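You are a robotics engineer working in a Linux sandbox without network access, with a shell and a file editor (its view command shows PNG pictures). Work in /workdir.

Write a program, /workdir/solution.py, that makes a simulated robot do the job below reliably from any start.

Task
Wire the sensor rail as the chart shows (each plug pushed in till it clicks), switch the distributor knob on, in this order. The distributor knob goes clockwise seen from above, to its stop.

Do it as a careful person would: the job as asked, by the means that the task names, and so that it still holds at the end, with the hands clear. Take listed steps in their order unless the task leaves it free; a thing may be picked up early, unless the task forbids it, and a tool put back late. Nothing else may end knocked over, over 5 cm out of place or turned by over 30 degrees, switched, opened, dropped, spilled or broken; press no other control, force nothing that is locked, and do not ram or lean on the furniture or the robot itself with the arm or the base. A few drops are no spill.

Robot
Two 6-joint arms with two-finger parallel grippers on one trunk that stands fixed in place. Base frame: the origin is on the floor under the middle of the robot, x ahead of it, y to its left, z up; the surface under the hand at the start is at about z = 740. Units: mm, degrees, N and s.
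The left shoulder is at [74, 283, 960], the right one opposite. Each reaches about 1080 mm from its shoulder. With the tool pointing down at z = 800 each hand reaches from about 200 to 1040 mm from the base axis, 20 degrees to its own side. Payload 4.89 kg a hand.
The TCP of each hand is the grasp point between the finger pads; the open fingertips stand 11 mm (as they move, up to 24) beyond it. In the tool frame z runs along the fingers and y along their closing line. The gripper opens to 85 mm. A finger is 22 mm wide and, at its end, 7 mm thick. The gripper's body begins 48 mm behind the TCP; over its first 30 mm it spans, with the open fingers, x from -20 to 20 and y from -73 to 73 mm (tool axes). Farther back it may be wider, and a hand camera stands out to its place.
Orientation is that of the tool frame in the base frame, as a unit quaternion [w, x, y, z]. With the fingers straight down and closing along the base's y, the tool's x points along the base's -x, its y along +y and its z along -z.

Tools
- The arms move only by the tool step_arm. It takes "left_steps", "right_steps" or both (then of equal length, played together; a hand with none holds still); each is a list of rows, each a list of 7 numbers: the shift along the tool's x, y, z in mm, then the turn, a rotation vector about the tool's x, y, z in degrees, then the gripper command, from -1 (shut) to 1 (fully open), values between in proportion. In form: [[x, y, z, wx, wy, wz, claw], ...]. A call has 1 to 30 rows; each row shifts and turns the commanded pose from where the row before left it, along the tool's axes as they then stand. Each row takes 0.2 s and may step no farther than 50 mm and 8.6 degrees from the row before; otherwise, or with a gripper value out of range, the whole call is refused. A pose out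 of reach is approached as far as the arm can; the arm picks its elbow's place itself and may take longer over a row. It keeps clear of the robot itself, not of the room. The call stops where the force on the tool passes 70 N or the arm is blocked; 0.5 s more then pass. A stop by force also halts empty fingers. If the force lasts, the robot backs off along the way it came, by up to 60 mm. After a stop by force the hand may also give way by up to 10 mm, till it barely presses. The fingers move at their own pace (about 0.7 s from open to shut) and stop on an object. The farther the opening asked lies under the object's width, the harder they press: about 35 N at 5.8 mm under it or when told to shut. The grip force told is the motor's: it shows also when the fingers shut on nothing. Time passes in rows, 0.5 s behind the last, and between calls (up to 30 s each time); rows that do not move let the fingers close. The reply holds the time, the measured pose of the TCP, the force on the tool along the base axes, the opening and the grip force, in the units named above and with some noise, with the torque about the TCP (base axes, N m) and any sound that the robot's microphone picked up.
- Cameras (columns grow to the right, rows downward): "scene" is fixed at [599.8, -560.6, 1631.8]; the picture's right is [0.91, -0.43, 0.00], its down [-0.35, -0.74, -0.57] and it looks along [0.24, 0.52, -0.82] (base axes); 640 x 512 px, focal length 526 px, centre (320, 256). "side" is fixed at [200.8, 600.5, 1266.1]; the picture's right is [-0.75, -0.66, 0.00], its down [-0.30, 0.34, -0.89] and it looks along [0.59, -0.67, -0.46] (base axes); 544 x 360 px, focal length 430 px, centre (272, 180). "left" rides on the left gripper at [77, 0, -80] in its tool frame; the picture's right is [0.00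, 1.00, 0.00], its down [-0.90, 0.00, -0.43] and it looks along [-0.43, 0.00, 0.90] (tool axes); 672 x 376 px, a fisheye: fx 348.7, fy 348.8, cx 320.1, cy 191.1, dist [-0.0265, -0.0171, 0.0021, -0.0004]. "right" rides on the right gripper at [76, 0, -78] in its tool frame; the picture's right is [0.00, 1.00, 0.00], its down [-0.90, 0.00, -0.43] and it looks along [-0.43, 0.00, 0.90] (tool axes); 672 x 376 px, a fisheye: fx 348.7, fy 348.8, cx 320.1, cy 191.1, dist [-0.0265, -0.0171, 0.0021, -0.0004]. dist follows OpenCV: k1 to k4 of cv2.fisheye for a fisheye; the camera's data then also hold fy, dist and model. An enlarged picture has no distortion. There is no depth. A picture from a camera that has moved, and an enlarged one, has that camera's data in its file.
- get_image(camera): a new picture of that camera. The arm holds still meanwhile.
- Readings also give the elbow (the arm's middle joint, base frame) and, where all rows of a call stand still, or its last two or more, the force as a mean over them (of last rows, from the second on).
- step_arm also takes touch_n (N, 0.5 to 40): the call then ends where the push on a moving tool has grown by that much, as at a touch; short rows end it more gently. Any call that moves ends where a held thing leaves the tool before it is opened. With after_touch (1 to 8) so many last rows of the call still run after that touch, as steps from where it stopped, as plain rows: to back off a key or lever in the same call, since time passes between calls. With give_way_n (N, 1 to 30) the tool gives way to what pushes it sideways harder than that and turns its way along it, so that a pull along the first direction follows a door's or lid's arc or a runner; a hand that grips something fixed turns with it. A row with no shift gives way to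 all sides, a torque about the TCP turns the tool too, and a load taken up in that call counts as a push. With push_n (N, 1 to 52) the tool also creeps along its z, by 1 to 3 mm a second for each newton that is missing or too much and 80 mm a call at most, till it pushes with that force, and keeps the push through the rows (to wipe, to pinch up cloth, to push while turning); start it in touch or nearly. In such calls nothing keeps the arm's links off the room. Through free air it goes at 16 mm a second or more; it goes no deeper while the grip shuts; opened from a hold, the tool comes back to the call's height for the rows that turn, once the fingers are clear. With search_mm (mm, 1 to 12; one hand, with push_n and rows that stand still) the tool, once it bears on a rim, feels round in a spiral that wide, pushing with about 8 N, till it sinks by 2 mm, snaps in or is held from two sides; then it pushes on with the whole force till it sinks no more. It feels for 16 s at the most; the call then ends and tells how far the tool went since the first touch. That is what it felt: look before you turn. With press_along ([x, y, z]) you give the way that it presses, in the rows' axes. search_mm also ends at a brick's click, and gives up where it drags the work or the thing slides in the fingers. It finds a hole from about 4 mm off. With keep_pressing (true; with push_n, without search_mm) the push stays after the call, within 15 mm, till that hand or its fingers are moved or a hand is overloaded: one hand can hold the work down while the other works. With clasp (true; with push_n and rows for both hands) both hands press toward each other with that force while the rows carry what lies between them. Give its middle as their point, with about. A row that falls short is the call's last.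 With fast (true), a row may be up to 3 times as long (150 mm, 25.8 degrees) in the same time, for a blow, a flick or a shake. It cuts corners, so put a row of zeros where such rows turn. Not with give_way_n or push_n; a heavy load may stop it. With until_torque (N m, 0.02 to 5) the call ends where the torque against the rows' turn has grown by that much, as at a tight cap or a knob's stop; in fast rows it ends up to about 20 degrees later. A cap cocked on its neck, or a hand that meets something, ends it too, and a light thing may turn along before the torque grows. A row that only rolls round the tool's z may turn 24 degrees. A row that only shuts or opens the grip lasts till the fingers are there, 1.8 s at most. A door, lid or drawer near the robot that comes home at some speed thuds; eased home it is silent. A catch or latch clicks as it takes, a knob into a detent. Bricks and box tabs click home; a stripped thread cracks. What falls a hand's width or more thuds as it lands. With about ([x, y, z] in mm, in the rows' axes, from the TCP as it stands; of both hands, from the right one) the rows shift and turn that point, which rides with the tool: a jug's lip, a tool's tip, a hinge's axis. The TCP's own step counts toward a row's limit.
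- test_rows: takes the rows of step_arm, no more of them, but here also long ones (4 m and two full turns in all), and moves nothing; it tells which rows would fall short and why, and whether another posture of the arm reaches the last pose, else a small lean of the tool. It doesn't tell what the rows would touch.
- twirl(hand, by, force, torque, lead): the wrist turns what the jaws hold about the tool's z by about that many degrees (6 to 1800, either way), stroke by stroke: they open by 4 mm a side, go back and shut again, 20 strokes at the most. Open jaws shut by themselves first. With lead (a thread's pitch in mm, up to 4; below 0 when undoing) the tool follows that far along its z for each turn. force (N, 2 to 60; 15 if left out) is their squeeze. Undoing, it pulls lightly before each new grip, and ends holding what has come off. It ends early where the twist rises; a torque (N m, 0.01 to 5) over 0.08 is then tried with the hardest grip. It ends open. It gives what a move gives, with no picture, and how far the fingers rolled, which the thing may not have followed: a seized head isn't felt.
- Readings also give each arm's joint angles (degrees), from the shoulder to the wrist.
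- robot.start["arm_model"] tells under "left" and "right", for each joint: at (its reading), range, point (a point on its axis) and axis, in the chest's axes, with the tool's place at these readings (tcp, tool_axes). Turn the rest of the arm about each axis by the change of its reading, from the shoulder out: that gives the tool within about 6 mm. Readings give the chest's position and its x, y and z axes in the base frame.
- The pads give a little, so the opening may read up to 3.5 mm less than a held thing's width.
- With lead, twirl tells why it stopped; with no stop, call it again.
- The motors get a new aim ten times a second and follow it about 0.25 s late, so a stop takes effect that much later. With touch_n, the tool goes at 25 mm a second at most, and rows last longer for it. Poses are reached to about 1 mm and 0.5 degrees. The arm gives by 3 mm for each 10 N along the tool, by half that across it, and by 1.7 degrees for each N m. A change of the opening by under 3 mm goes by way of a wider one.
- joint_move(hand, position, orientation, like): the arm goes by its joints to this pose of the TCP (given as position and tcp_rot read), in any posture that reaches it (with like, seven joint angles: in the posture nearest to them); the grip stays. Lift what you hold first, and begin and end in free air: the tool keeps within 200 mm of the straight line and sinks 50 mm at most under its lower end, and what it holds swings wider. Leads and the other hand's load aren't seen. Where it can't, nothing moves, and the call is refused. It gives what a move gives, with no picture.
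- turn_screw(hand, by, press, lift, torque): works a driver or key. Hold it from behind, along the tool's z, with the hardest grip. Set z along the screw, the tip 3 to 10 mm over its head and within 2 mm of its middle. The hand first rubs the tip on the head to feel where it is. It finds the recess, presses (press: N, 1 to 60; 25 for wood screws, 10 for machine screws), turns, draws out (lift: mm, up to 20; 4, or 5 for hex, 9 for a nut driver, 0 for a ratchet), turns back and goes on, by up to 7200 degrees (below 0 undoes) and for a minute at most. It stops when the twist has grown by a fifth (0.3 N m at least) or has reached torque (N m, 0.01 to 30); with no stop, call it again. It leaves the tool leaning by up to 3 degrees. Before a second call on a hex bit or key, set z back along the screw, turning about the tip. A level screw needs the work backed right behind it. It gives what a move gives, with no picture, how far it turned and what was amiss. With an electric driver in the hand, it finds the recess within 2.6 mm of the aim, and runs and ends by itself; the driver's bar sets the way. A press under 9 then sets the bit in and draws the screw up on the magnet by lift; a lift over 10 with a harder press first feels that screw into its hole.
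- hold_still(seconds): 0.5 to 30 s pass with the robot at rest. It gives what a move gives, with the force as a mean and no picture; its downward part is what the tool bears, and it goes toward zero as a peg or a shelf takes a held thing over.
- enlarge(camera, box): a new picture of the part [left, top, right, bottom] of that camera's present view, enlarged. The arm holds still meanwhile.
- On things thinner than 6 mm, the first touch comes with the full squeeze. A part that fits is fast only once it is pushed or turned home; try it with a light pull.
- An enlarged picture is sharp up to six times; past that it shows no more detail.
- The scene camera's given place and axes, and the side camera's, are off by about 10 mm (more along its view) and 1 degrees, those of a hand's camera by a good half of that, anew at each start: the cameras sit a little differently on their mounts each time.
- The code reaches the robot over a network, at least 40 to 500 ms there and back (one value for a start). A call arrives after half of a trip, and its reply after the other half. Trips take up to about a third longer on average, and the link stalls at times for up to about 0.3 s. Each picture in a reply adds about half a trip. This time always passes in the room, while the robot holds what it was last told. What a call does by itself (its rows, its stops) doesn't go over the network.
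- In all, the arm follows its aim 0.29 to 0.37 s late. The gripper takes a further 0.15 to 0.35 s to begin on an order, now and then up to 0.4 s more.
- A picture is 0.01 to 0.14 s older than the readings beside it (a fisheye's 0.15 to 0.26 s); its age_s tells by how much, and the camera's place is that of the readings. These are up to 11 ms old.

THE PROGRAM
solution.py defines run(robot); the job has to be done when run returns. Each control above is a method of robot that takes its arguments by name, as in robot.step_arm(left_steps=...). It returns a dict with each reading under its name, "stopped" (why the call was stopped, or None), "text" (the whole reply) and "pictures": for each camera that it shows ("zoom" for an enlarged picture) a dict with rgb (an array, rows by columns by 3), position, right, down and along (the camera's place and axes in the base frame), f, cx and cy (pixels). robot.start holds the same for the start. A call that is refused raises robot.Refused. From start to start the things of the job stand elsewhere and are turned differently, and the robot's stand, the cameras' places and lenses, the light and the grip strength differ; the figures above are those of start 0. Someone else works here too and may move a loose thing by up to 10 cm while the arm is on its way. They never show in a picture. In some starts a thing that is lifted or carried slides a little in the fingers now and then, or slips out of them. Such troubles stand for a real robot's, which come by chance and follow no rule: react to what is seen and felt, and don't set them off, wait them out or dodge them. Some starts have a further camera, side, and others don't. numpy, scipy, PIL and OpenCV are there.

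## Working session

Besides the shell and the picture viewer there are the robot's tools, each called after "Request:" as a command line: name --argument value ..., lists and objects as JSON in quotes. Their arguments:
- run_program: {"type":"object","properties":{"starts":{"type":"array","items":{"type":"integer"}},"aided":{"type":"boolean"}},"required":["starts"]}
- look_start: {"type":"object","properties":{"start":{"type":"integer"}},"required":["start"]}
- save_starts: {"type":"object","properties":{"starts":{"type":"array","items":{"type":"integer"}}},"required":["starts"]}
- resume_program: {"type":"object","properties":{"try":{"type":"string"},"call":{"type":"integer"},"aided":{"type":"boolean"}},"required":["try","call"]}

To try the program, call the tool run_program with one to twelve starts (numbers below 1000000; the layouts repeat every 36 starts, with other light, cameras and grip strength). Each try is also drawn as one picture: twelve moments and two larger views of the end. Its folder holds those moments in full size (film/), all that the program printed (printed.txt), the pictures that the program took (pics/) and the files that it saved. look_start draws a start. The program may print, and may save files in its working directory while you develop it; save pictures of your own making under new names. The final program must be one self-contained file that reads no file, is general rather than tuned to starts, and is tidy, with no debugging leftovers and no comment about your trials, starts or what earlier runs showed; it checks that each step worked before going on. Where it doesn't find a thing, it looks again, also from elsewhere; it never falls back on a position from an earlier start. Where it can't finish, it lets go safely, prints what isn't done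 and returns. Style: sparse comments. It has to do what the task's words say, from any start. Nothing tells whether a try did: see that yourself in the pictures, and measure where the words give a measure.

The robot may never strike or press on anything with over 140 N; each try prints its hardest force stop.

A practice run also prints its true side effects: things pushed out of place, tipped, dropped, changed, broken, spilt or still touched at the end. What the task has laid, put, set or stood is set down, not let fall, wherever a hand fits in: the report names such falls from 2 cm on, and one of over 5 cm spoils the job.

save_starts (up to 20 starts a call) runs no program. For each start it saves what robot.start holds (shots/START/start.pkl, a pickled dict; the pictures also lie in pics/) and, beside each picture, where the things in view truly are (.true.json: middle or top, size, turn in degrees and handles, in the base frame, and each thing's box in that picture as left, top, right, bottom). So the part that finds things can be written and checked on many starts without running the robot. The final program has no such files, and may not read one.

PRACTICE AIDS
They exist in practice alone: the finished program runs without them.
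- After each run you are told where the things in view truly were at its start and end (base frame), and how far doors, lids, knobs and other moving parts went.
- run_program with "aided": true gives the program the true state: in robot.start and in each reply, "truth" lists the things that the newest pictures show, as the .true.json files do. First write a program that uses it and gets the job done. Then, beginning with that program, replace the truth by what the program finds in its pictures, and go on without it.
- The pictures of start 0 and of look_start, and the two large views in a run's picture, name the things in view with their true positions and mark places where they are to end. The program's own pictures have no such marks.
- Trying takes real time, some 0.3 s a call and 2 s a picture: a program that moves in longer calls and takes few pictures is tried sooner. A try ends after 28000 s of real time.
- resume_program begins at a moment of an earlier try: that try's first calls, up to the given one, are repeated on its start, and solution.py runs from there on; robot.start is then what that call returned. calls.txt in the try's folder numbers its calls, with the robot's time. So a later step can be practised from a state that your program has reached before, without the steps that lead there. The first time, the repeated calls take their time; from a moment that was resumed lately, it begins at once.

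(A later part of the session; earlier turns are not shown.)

View /workdir/v/a.png

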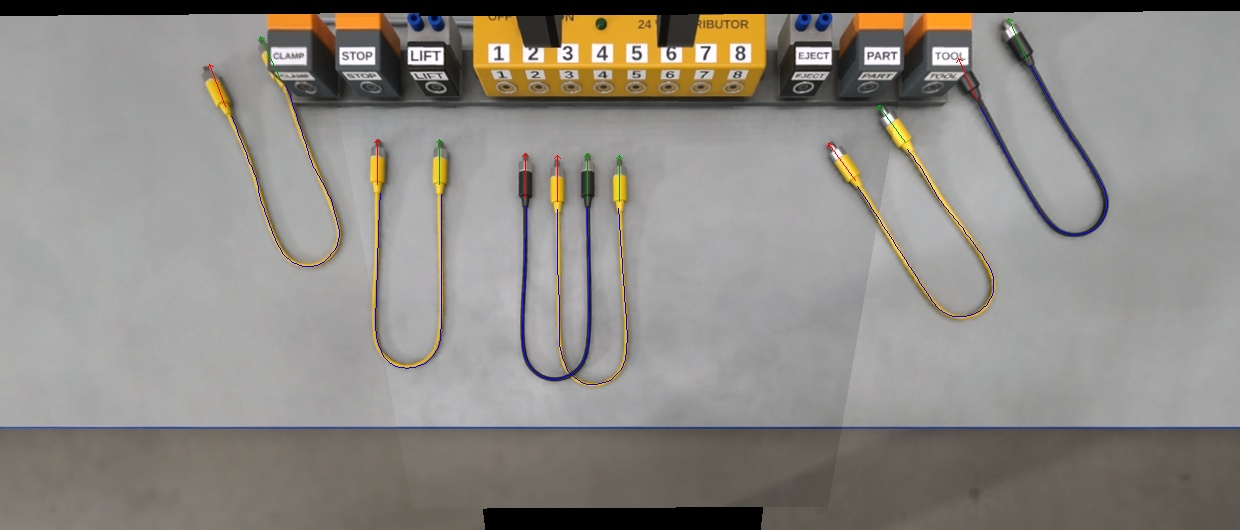

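Request:
run_program --starts '[297,264,265,266,268,270,271,272,275,276,280,281]'

```text
start 297: the program ran to its end; ended at 1196 s after 438 calls; force stops 0; side effects: none; picture: runs/026_start297/film.png
truly, at the start (base frame, mm): yellow lead middle [601.0, 122.0, 743.0]; yellow plug middle [722.0, 150.0, 747.0], turned 82.0 degrees; yellow plug middle [716.0, 88.0, 747.0], turned -84.0 degrees; yellow lead middle [550.0, -158.0, 743.0]; yellow plug middle [662.0, -108.0, 747.0], turned 78.0 degrees; yellow plug middle [671.0, -170.0, 747.0], turned -63.0 degrees; black lead middle [577.0, -20.0, 743.0]; black plug middle [695.0, 12.0, 747.0], turned 69.0 degrees; black plug middle [695.0, -50.0, 747.0], turned -72.0 degrees; black lead middle [586.0, -405.0, 743.0]; black plug middle [707.0, -394.0, 747.0], turned 59.0 degrees; black plug middle [697.0, -455.0, 747.0], turned -81.0 degrees; yellow lead middle [499.0, 225.0, 743.0]; yellow plug middle [621.0, 222.0, 747.0], turned 74.0 degrees; yellow plug middle [604.0, 162.0, 747.0], turned -103.0 degrees; yellow lead middle [595.0, -281.0, 743.0]
truly, at the end (base frame, mm): yellow lead middle [660.0, 60.0, 764.0]; yellow plug middle [773.0, 130.0, 785.0], turned -89.0 degrees; yellow plug middle [773.0, 5.0, 785.0], turned -71.0 degrees; yellow lead middle [673.0, -267.0, 769.0]; yellow plug middle [773.0, -145.0, 785.0], turned -89.0 degrees; yellow plug middle [773.0, -390.0, 785.0], turned 85.0 degrees; black lead middle [665.0, -178.0, 763.0]; black plug middle [773.0, -85.0, 785.0], turned -88.0 degrees; black plug middle [773.0, -270.0, 785.0], turned 61.0 degrees; black lead middle [664.0, -23.0, 763.0]; black plug middle [773.0, 70.0, 785.0], turned -77.0 degrees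; black plug middle [772.0, -115.0, 784.0], turned 76.0 degrees; yellow lead middle [668.0, 81.0, 768.0]; yellow plug middle [773.0, 190.0, 785.0], turned -90.0 degrees; yellow plug middle [773.0, -25.0, 785.0], turned -72.0 degrees; yellow lead middle [660.0, -266.0, 762.0]
Trying again: a cable lies in the fingers' way.
EXP start over TOOL
The rail is wired and the distributor is on.

start 264: the program ran to its end; ended at 846 s after 329 calls; force stops 0; side effects: none; picture: runs/026_start264/film.png
truly, at the start (base frame, mm): yellow lead middle [617.0, 199.0, 743.0]; yellow plug middle [739.0, 191.0, 747.0], turned 71.0 degrees; yellow plug middle [719.0, 132.0, 747.0], turned -103.0 degrees; yellow lead middle [703.0, -133.0, 743.0]; yellow plug middle [792.0, -53.0, 747.0], turned 116.0 degrees; yellow plug middle [824.0, -106.0, 747.0], turned -49.0 degrees; black lead middle [659.0, 28.0, 743.0]; black plug middle [767.0, 85.0, 747.0], turned 82.0 degrees; black plug middle [781.0, 25.0, 747.0], turned -59.0 degrees; black lead middle [692.0, -341.0, 743.0]; black plug middle [797.0, -278.0, 747.0], turned 85.0 degrees; black plug middle [814.0, -338.0, 747.0], turned -56.0 degrees; yellow lead middle [619.0, 368.0, 743.0]; yellow plug middle [739.0, 346.0, 747.0], turned 64.0 degrees; yellow plug middle [713.0, 290.0, 747.0], turned 61.0 degrees; yellow lead middle [633.0, -227.0, 743.0]
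truly, at the end (base frame, mm): yellow lead middle [759.0, 167.0, 763.0]; yellow plug middle [873.0, 230.0, 785.0], turned -89.0 degrees; yellow plug middle [873.0, 105.0, 785.0], turned -33.0 degrees; yellow lead middle [760.0, -160.0, 764.0]; yellow plug middle [873.0, -105.0, 785.0], turned 31.0 degrees; yellow plug middle [873.0, -230.0, 785.0], turned 95.0 degrees; black lead middle [765.0, 78.0, 763.0]; black plug middle [873.0, 170.0, 785.0], turned 46.0 degrees; black plug middle [873.0, -15.0, 785.0], turned 88.0 degrees; black lead middle [765.0, -78.0, 762.0]; black plug middle [873.0, 15.0, 785.0], turned -84.0 degrees; black plug middle [873.0, -170.0, 785.0], turned -73.0 degrees; yellow lead middle [767.0, 181.0, 769.0]; yellow plug middle [873.0, 290.0, 785.0], turned -90.0 degrees; yellow plug middle [873.0, 75.0, 785.0], turned -75.0 degrees; yellow lead middle [774.0, -167.0, 766.0]
The rail is wired and the distributor is on.

start 265: the program ran to its end; ended at 958 s after 368 calls; force stops 0; side effects: none; picture: runs/026_start265/film.png
truly, at the start (base frame, mm): yellow lead middle [635.0, 90.0, 744.0]; yellow plug middle [757.0, 84.0, 747.0], turned -107.0 degrees; yellow plug middle [739.0, 25.0, 747.0], turned -153.0 degrees; yellow lead middle [690.0, -256.0, 745.0]; yellow plug middle [759.0, -155.0, 747.0], turned -46.0 degrees; yellow plug middle [792.0, -194.0, 747.0], turned -56.0 degrees; black lead middle [736.0, 32.0, 743.0]; black plug middle [858.0, 29.0, 747.0], turned -101.0 degrees; black plug middle [840.0, -31.0, 747.0], turned 64.0 degrees; black lead middle [703.0, -383.0, 743.0]; black plug middle [825.0, -370.0, 747.0], turned 64.0 degrees; black plug middle [815.0, -431.0, 747.0], turned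 -84.0 degrees; yellow lead middle [673.0, 211.0, 743.0]; yellow plug middle [794.0, 227.0, 747.0], turned 61.0 degrees; yellow plug middle [786.0, 165.0, 747.0], turned -79.0 degrees; yellow lead middle [719.0, -283.0, 744.0]
truly, at the end (base frame, mm): yellow lead middle [768.0, 82.0, 768.0]; yellow plug middle [873.0, 190.0, 785.0], turned -90.0 degrees; yellow plug middle [873.0, -25.0, 785.0], turned -44.0 degrees; yellow lead middle [774.0, -262.0, 767.0]; yellow plug middle [873.0, -145.0, 785.0], turned 79.0 degrees; yellow plug middle [873.0, -390.0, 785.0], turned 88.0 degrees; black lead middle [764.0, -23.0, 763.0]; black plug middle [873.0, 70.0, 784.0], turned 3.0 degrees; black plug middle [873.0, -115.0, 785.0], turned 86.0 degrees; black lead middle [765.0, -181.0, 764.0]; black plug middle [873.0, -85.0, 785.0], turned -88.0 degrees; black plug middle [873.0, -270.0, 785.0], turned 89.0 degrees; yellow lead middle [759.0, 66.0, 763.0]; yellow plug middle [873.0, 130.0, 785.0], turned -84.0 degrees; yellow plug middle [873.0, 5.0, 785.0], turned 51.0 degrees; yellow lead middle [759.0, -275.0, 766.0]
The rail is wired and the distributor is on.

start 266: the program ran to its end; ended at 1069 s after 380 calls; force stops 0; side effects: none; picture: runs/026_start266/film.png
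truly, at the start (base frame, mm): yellow lead middle [492.0, 40.0, 743.0]; yellow plug middle [607.0, 82.0, 747.0], turned 89.0 degrees; yellow plug middle [612.0, 20.0, 747.0], turned -78.0 degrees; yellow lead middle [589.0, -135.0, 743.0]; yellow plug middle [705.0, -171.0, 747.0], turned -57.0 degrees; yellow plug middle [673.0, -224.0, 747.0], turned 57.0 degrees; black lead middle [526.0, -114.0, 744.0]; black plug middle [614.0, -33.0, 747.0], turned -66.0 degrees; black plug middle [648.0, -89.0, 747.0], turned -70.0 degrees; black lead middle [514.0, -460.0, 743.0]; black plug middle [636.0, -468.0, 747.0], turned 50.0 degrees; black plug middle [616.0, -527.0, 747.0], turned -91.0 degrees; yellow lead middle [607.0, 221.0, 743.0]; yellow plug middle [729.0, 217.0, 747.0], turned 53.0 degrees; yellow plug middle [711.0, 158.0, 747.0], turned -88.0 degrees; yellow lead middle [473.0, -261.0, 743.0]
truly, at the end (base frame, mm): yellow lead middle [619.0, 33.0, 764.0]; yellow plug middle [723.0, 140.0, 785.0], turned -69.0 degrees; yellow plug middle [723.0, -75.0, 785.0], turned 89.0 degrees; yellow lead middle [610.0, -314.0, 764.0]; yellow plug middle [723.0, -255.0, 785.0], turned 66.0 degrees; yellow plug middle [723.0, -380.0, 785.0], turned 90.0 degrees; black lead middle [615.0, -228.0, 763.0]; black plug middle [723.0, -135.0, 785.0], turned -88.0 degrees; black plug middle [723.0, -320.0, 785.0], turned -83.0 degrees; black lead middle [615.0, -74.0, 763.0]; black plug middle [723.0, 20.0, 785.0], turned -89.0 degrees; black plug middle [723.0, -165.0, 784.0], turned -52.0 degrees; yellow lead middle [609.0, 17.0, 764.0]; yellow plug middle [723.0, 80.0, 785.0], turned -88.0 degrees; yellow plug middle [723.0, -45.0, 784.0], turned -29.0 degrees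; yellow lead middle [625.0, -318.0, 763.0]
The rail is wired and the distributor is on.

start 268: the program ran to its end; ended at 1413 s after 576 calls; force stops 0; side effects: none; picture: runs/026_start268/film.png
truly, at the start (base frame, mm): yellow lead middle [689.0, 139.0, 744.0]; yellow plug middle [808.0, 158.0, 747.0], turned -96.0 degrees; yellow plug middle [805.0, 96.0, 747.0], turned -97.0 degrees; yellow lead middle [661.0, -60.0, 743.0]; yellow plug middle [782.0, -76.0, 747.0], turned 47.0 degrees; yellow plug middle [759.0, -133.0, 747.0], turned -94.0 degrees; black lead middle [675.0, 62.0, 743.0]; black plug middle [798.0, 55.0, 747.0], turned 70.0 degrees; black plug middle [776.0, -4.0, 747.0], turned 71.0 degrees; black lead middle [629.0, -329.0, 744.0]; black plug middle [743.0, -312.0, 747.0], turned 77.0 degrees; black plug middle [750.0, -372.0, 747.0], turned 83.0 degrees; yellow lead middle [572.0, 168.0, 743.0]; yellow plug middle [660.0, 254.0, 747.0], turned -60.0 degrees; yellow plug middle [693.0, 193.0, 747.0], turned 144.0 degrees; yellow lead middle [612.0, -255.0, 744.0]
truly, at the end (base frame, mm): yellow lead middle [724.0, -214.0, 766.0]; yellow plug middle [822.0, -96.0, 784.0], turned -5.0 degrees; yellow plug middle [823.0, -340.0, 785.0], turned 85.0 degrees; yellow lead middle [709.0, -220.0, 764.0]; yellow plug middle [823.0, -155.0, 785.0], turned -87.0 degrees; yellow plug middle [823.0, -280.0, 785.0], turned -1.0 degrees; black lead middle [715.0, 25.0, 764.0]; black plug middle [823.0, 119.0, 784.0], turned -82.0 degrees; black plug middle [823.0, -65.0, 785.0], turned 76.0 degrees; black lead middle [732.0, -129.0, 768.0]; black plug middle [823.0, -36.0, 785.0], turned -92.0 degrees; black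 plug middle [823.0, -220.0, 784.0], turned -94.0 degrees; yellow lead middle [719.0, 131.0, 763.0]; yellow plug middle [823.0, 240.0, 785.0], turned -88.0 degrees; yellow plug middle [823.0, 25.0, 784.0], turned -49.0 degrees; yellow lead middle [709.0, 115.0, 763.0]
Trying again: the fingers closed to 0.1 mm.
Trying again: the fingers closed to 0.0 mm.
Trying again: the fingers closed to 0.1 mm.
Trying again: the fingers closed to 0.0 mm.
Trying again: the fingers closed to 0.0 mm.
Trying again: the fingers closed to 0.0 mm.
Trying again: the fingers closed to 0.0 mm.
Trying again: the fingers closed to 0.2 mm.
Trying again: the fingers closed to 2.0 mm.
The rail is wired and the distributor is on.

start 270: the program ran to its end; ended at 1723 s after 683 calls; force stops 0; side effects: none; picture: runs/026_start270/film.png
truly, at the start (base frame, mm): yellow lead middle [295.0, 235.0, 743.0]; yellow plug middle [406.0, 187.0, 747.0], turned 127.0 degrees; yellow plug middle [368.0, 138.0, 747.0], turned 45.0 degrees; yellow lead middle [304.0, -75.0, 747.0]; yellow plug middle [407.0, -8.0, 747.0], turned 110.0 degrees; yellow plug middle [426.0, -68.0, 747.0], turned -145.0 degrees; black lead middle [384.0, -34.0, 743.0]; black plug middle [483.0, 22.0, 747.0], turned -82.0 degrees; black plug middle [515.0, -37.0, 747.0], turned -77.0 degrees; black lead middle [329.0, -312.0, 743.0]; black plug middle [443.0, -267.0, 747.0], turned 76.0 degrees; black plug middle [450.0, -328.0, 747.0], turned -65.0 degrees; yellow lead middle [383.0, 256.0, 744.0]; yellow plug middle [488.0, 318.0, 747.0], turned 107.0 degrees; yellow plug middle [505.0, 259.0, 747.0], turned 106.0 degrees; yellow lead middle [304.0, -106.0, 743.0]
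truly, at the end (base frame, mm): yellow lead middle [409.0, 167.0, 763.0]; yellow plug middle [523.0, 230.0, 785.0], turned 79.0 degrees; yellow plug middle [523.0, 105.0, 785.0], turned 86.0 degrees; yellow lead middle [423.0, -165.0, 769.0]; yellow plug middle [523.0, -45.0, 785.0], turned -82.0 degrees; yellow plug middle [523.0, -290.0, 785.0], turned 89.0 degrees; black lead middle [415.0, 80.0, 765.0]; black plug middle [523.0, 170.0, 785.0], turned -103.0 degrees; black plug middle [523.0, -14.0, 785.0], turned -87.0 degrees; black lead middle [414.0, -77.0, 767.0]; black plug middle [523.0, 15.0, 785.0], turned -58.0 degrees; black plug middle [523.0, -170.0, 785.0], turned 94.0 degrees; yellow lead middle [417.0, 182.0, 770.0]; yellow plug middle [523.0, 290.0, 785.0], turned -88.0 degrees; yellow plug middle [523.0, 75.0, 785.0], turned -55.0 degrees; yellow lead middle [410.0, -168.0, 761.0]
Trying again: the lead cannot be lifted.
Trying again: a cable lies in the fingers' way.
Trying again: a cable lies in the fingers' way.
Trying again: a cable lies in the fingers' way.
Trying again: the lead cannot be lifted.
Trying again: a cable lies in the fingers' way.
Trying again: a cable lies in the fingers' way.
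Trying again: the lead cannot be lifted.
Trying again: the lead cannot be lifted.
Trying again: the lead could not be carried to its place.
Trying again: a cable lies in the fingers' way.
Trying again: a cable lies in the fingers' way.
Trying again: the plug cannot be grasped.
Trying again: a cable lies in the fingers' way.
Trying again: a cable lies in the fingers' way.
Trying again: the plug cannot be grasped.
Trying again: a cable lies in the fingers' way.
Trying again: the fingers met something on their way down.
Trying again: the plug cannot be grasped.
Trying again: the fingers met something on their way down.
Trying again: the fingers met something on their way down.
Trying again: the plug cannot be grasped.
The rail is wired and the distributor is on.

start 271: the program ran to its end; ended at 943 s after 398 calls; force stops 0; side effects: none; picture: runs/026_start271/film.png
truly, at the start (base frame, mm): yellow lead middle [747.0, 110.0, 743.0]; yellow plug middle [865.0, 140.0, 747.0], turned -83.0 degrees; yellow plug middle [864.0, 78.0, 747.0], turned 82.0 degrees; yellow lead middle [647.0, -89.0, 745.0]; yellow plug middle [767.0, -113.0, 747.0], turned 79.0 degrees; yellow plug middle [739.0, -167.0, 747.0], turned 63.0 degrees; black lead middle [736.0, -54.0, 743.0]; black plug middle [855.0, -24.0, 747.0], turned 87.0 degrees; black plug middle [853.0, -87.0, 747.0], turned 88.0 degrees; black lead middle [652.0, -438.0, 743.0]; black plug middle [769.0, -402.0, 747.0], turned 71.0 degrees; black plug middle [772.0, -464.0, 747.0], turned -69.0 degrees; yellow lead middle [619.0, 144.0, 743.0]; yellow plug middle [704.0, 231.0, 747.0], turned -58.0 degrees; yellow plug middle [736.0, 178.0, 747.0], turned -58.0 degrees; yellow lead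 middle [726.0, -208.0, 743.0]
truly, at the end (base frame, mm): yellow lead middle [769.0, 80.0, 763.0]; yellow plug middle [873.0, 189.0, 785.0], turned -80.0 degrees; yellow plug middle [873.0, -26.0, 785.0], turned 89.0 degrees; yellow lead middle [775.0, -268.0, 764.0]; yellow plug middle [873.0, -146.0, 785.0], turned -89.0 degrees; yellow plug middle [873.0, -390.0, 785.0], turned -74.0 degrees; black lead middle [764.0, -24.0, 764.0]; black plug middle [873.0, 70.0, 785.0], turned -91.0 degrees; black plug middle [873.0, -115.0, 784.0], turned 80.0 degrees; black lead middle [764.0, -179.0, 763.0]; black plug middle [873.0, -85.0, 785.0], turned -88.0 degrees; black plug middle [872.0, -270.0, 784.0], turned -39.0 degrees; yellow lead middle [759.0, 64.0, 765.0]; yellow plug middle [873.0, 130.0, 786.0], turned -96.0 degrees; yellow plug middle [873.0, 5.0, 785.0], turned -85.0 degrees; yellow lead middle [759.0, -273.0, 762.0]
Trying again: the right hand did not arrive: it fell short.
The rail is wired and the distributor is on.

start 272: the program ran to its end; ended at 1557 s after 564 calls; force stops 0; side effects: none; picture: runs/026_start272/film.png
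truly, at the start (base frame, mm): yellow lead middle [594.0, 111.0, 743.0]; yellow plug middle [716.0, 118.0, 747.0], turned 78.0 degrees; yellow plug middle [703.0, 58.0, 747.0], turned 77.0 degrees; yellow lead middle [705.0, -46.0, 744.0]; yellow plug middle [828.0, -55.0, 747.0], turned -109.0 degrees; yellow plug middle [806.0, -113.0, 747.0], turned -107.0 degrees; black lead middle [686.0, -14.0, 744.0]; black plug middle [783.0, 60.0, 747.0], turned -65.0 degrees; black plug middle [806.0, 4.0, 747.0], turned -154.0 degrees; black lead middle [678.0, -356.0, 743.0]; black plug middle [793.0, -316.0, 747.0], turned 73.0 degrees; black plug middle [798.0, -378.0, 747.0], turned -67.0 degrees; yellow lead middle [664.0, 370.0, 743.0]; yellow plug middle [786.0, 381.0, 747.0], turned 59.0 degrees; yellow plug middle [775.0, 320.0, 747.0], turned -81.0 degrees; yellow lead middle [588.0, -180.0, 742.0]
truly, at the end (base frame, mm): yellow lead middle [760.0, -168.0, 763.0]; yellow plug middle [873.0, -105.0, 785.0], turned -87.0 degrees; yellow plug middle [873.0, -230.0, 785.0], turned 90.0 degrees; yellow lead middle [768.0, 182.0, 771.0]; yellow plug middle [873.0, 75.0, 785.0], turned -92.0 degrees; yellow plug middle [873.0, 290.0, 785.0], turned 89.0 degrees; black lead middle [765.0, 75.0, 765.0]; black plug middle [873.0, 170.0, 785.0], turned -89.0 degrees; black plug middle [873.0, -15.0, 785.0], turned 89.0 degrees; black lead middle [765.0, -75.0, 764.0]; black plug middle [873.0, 15.0, 785.0], turned 91.0 degrees; black plug middle [873.0, -170.0, 785.0], turned -84.0 degrees; yellow lead middle [759.0, 168.0, 763.0]; yellow plug middle [873.0, 230.0, 785.0], turned -90.0 degrees; yellow plug middle [872.0, 106.0, 784.0], turned -46.0 degrees; yellow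 lead middle [775.0, -168.0, 763.0]
Trying again: a cable lies in the fingers' way.
Trying again: a cable lies in the fingers' way.
Trying again: the lead cannot be lifted.
EXP start over PART
The rail is wired and the distributor is on.

start 275: the program ran to its end; ended at 952 s after 389 calls; force stops 0; side effects: none; picture: runs/026_start275/film.png
truly, at the start (base frame, mm): yellow lead middle [497.0, -55.0, 743.0]; yellow plug middle [591.0, 22.0, 747.0], turned 94.0 degrees; yellow plug middle [617.0, -34.0, 747.0], turned -47.0 degrees; yellow lead middle [503.0, -286.0, 745.0]; yellow plug middle [601.0, -206.0, 747.0], turned -77.0 degrees; yellow plug middle [617.0, -267.0, 747.0], turned -62.0 degrees; black lead middle [600.0, -181.0, 743.0]; black plug middle [691.0, -100.0, 747.0], turned -50.0 degrees; black plug middle [720.0, -156.0, 747.0], turned 108.0 degrees; black lead middle [552.0, -595.0, 743.0]; black plug middle [655.0, -529.0, 747.0], turned 87.0 degrees; black plug middle [674.0, -588.0, 747.0], turned -54.0 degrees; yellow lead middle [544.0, 171.0, 743.0]; yellow plug middle [665.0, 186.0, 747.0], turned 62.0 degrees; yellow plug middle [657.0, 125.0, 747.0], turned -79.0 degrees; yellow lead middle [555.0, -359.0, 745.0]
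truly, at the end (base frame, mm): yellow lead middle [619.0, -17.0, 763.0]; yellow plug middle [723.0, 90.0, 785.0], turned -55.0 degrees; yellow plug middle [723.0, -125.0, 785.0], turned 88.0 degrees; yellow lead middle [624.0, -362.0, 769.0]; yellow plug middle [723.0, -245.0, 785.0], turned -80.0 degrees; yellow plug middle [722.0, -490.0, 785.0], turned -90.0 degrees; black lead middle [615.0, -125.0, 762.0]; black plug middle [723.0, -30.0, 785.0], turned -86.0 degrees; black plug middle [723.0, -215.0, 785.0], turned -72.0 degrees; black lead middle [614.0, -280.0, 766.0]; black plug middle [723.0, -185.0, 785.0], turned -54.0 degrees; black plug middle [722.0, -370.0, 785.0], turned 95.0 degrees; yellow lead middle [609.0, -33.0, 763.0]; yellow plug middle [723.0, 30.0, 785.0], turned -90.0 degrees; yellow plug middle [722.0, -95.0, 784.0], turned -43.0 degrees; yellow lead middle [610.0, -376.0, 761.0]
The rail is wired and the distributor is on.

start 276: the program ran to its end; ended at 1061 s after 381 calls; force stops 0; side effects: none; picture: runs/026_start276/film.png
truly, at the start (base frame, mm): yellow lead middle [681.0, 205.0, 745.0]; yellow plug middle [803.0, 195.0, 747.0], turned -112.0 degrees; yellow plug middle [779.0, 138.0, 747.0], turned 67.0 degrees; yellow lead middle [594.0, 28.0, 743.0]; yellow plug middle [712.0, 61.0, 747.0], turned 89.0 degrees; yellow plug middle [712.0, -1.0, 747.0], turned -69.0 degrees; black lead middle [677.0, 75.0, 744.0]; black plug middle [798.0, 91.0, 747.0], turned -97.0 degrees; black plug middle [789.0, 29.0, 747.0], turned -96.0 degrees; black lead middle [620.0, -305.0, 743.0]; black plug middle [737.0, -274.0, 747.0], turned 69.0 degrees; black plug middle [738.0, -336.0, 747.0],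 turned -72.0 degrees; yellow lead middle [531.0, 223.0, 742.0]; yellow plug middle [646.0, 264.0, 747.0], turned 95.0 degrees; yellow plug middle [651.0, 203.0, 747.0], turned -85.0 degrees; yellow lead middle [577.0, -111.0, 743.0]
truly, at the end (base frame, mm): yellow lead middle [710.0, 163.0, 764.0]; yellow plug middle [823.0, 230.0, 785.0], turned -91.0 degrees; yellow plug middle [823.0, 105.0, 785.0], turned 88.0 degrees; yellow lead middle [724.0, -170.0, 769.0]; yellow plug middle [823.0, -46.0, 785.0], turned -49.0 degrees; yellow plug middle [823.0, -290.0, 785.0], turned 87.0 degrees; black lead middle [715.0, -79.0, 764.0]; black plug middle [823.0, 15.0, 785.0], turned -90.0 degrees; black plug middle [823.0, -170.0, 785.0], turned -84.0 degrees; black lead middle [714.0, 78.0, 762.0]; black plug middle [822.0, 170.0, 784.0], turned 7.0 degrees; black plug middle [823.0, -15.0, 784.0], turned 80.0 degrees; yellow lead middle [719.0, 182.0, 764.0]; yellow plug middle [823.0, 290.0, 785.0], turned -89.0 degrees; yellow plug middle [823.0, 75.0, 785.0], turned -75.0 degrees; yellow lead middle [710.0, -168.0, 761.0]
The rail is wired and the distributor is on.

start 280: the program ran to its end; ended at 1445 s after 492 calls; force stops 0; side effects: none; picture: runs/026_start280/film.png
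truly, at the start (base frame, mm): yellow lead middle [593.0, 0.0, 743.0]; yellow plug middle [707.0, 43.0, 747.0], turned 52.0 degrees; yellow plug middle [713.0, -19.0, 747.0], turned -53.0 degrees; yellow lead middle [637.0, -224.0, 743.0]; yellow plug middle [750.0, -178.0, 747.0], turned 76.0 degrees; yellow plug middle [758.0, -240.0, 747.0], turned -65.0 degrees; black lead middle [705.0, -47.0, 743.0]; black plug middle [803.0, 29.0, 747.0], turned 86.0 degrees; black plug middle [801.0, -32.0, 747.0], turned -91.0 degrees; black lead middle [580.0, -385.0, 743.0]; black plug middle [694.0, -342.0, 747.0], turned 94.0 degrees; black plug middle [700.0, -404.0, 747.0], turned 94.0 degrees; yellow lead middle [561.0, 159.0, 743.0]; yellow plug middle [682.0, 169.0, 747.0], turned 80.0 degrees; yellow plug middle [671.0, 108.0, 747.0], turned -99.0 degrees; yellow lead middle [688.0, -440.0, 745.0]
truly, at the end (base frame, mm): yellow lead middle [709.0, -316.0, 765.0]; yellow plug middle [823.0, -255.0, 785.0], turned -79.0 degrees; yellow plug middle [823.0, -380.0, 785.0], turned 92.0 degrees; yellow lead middle [718.0, 32.0, 768.0]; yellow plug middle [823.0, 140.0, 785.0], turned -89.0 degrees; yellow plug middle [823.0, -75.0, 785.0], turned -122.0 degrees; black lead middle [725.0, -93.0, 764.0]; black plug middle [823.0, 20.0, 785.0], turned 85.0 degrees; black plug middle [823.0, -165.0, 785.0], turned 2.0 degrees; black lead middle [715.0, -227.0, 763.0]; black plug middle [823.0, -135.0, 785.0], turned 71.0 degrees; black plug middle [823.0, -320.0, 785.0], turned 90.0 degrees; yellow lead middle [710.0, 16.0, 762.0]; yellow plug middle [823.0, 80.0, 785.0], turned -90.0 degrees; yellow plug middle [823.0, -45.0, 785.0], turned -86.0 degrees; yellow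 lead middle [723.0, -316.0, 767.0]
Trying again: the plug is not where it was.
Trying again: the cable is not where it was.
Trying again: the cable is not where it was.
Trying again: neither the plug nor its cable can be grasped.
Trying again: the plug is not where it was.
EXP start over PORT 1
The rail is wired and the distributor is on.

start 281: the program ran to its end; ended at 1104 s after 430 calls; force stops 0; side effects: none; picture: runs/026_start281/film.png
truly, at the start (base frame, mm): yellow lead middle [619.0, 144.0, 743.0]; yellow plug middle [735.0, 183.0, 747.0], turned 73.0 degrees; yellow plug middle [738.0, 121.0, 747.0], turned -68.0 degrees; yellow lead middle [612.0, -127.0, 744.0]; yellow plug middle [737.0, -127.0, 747.0], turned 85.0 degrees; yellow plug middle [721.0, -157.0, 747.0], turned 87.0 degrees; black lead middle [613.0, -74.0, 744.0]; black plug middle [684.0, 15.0, 747.0], turned 124.0 degrees; black plug middle [734.0, -26.0, 747.0], turned 121.0 degrees; black lead middle [585.0, -298.0, 743.0]; black plug middle [705.0, -321.0, 747.0], turned -69.0 degrees; black plug middle [678.0, -377.0, 747.0], turned 57.0 degrees; yellow lead middle [725.0, 325.0, 743.0]; yellow plug middle [846.0, 304.0, 747.0], turned -109.0 degrees; yellow plug middle [819.0, 248.0, 747.0], turned -106.0 degrees; yellow lead middle [619.0, -208.0, 743.0]
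truly, at the end (base frame, mm): yellow lead middle [709.0, 119.0, 763.0]; yellow plug middle [823.0, 180.0, 784.0], turned -82.0 degrees; yellow plug middle [823.0, 55.0, 784.0], turned -7.0 degrees; yellow lead middle [724.0, -212.0, 766.0]; yellow plug middle [822.0, -95.0, 784.0], turned -10.0 degrees; yellow plug middle [823.0, -340.0, 785.0], turned 87.0 degrees; black lead middle [715.0, 28.0, 767.0]; black plug middle [823.0, -65.0, 785.0], turned -93.0 degrees; black plug middle [823.0, 120.0, 785.0], turned 116.0 degrees; black lead middle [714.0, -129.0, 767.0]; black plug middle [823.0, -35.0, 785.0], turned 57.0 degrees; black plug middle [823.0, -220.0, 785.0], turned 89.0 degrees; yellow lead middle [719.0, 130.0, 766.0]; yellow plug middle [823.0, 240.0, 785.0], turned -89.0 degrees; yellow plug middle [823.0, 25.0, 785.0], turned -88.0 degrees; yellow lead middle [709.0, -224.0, 767.0]
Trying again: a cable lies in the fingers' way.
Trying again: a cable lies in the fingers' way.
Trying again: a cable lies in the fingers' way.
Trying again: a cable lies in the fingers' way.
Trying again: the lead cannot be lifted.
Trying again: a cable lies in the fingers' way.
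The rail is wired and the distributor is on.
```

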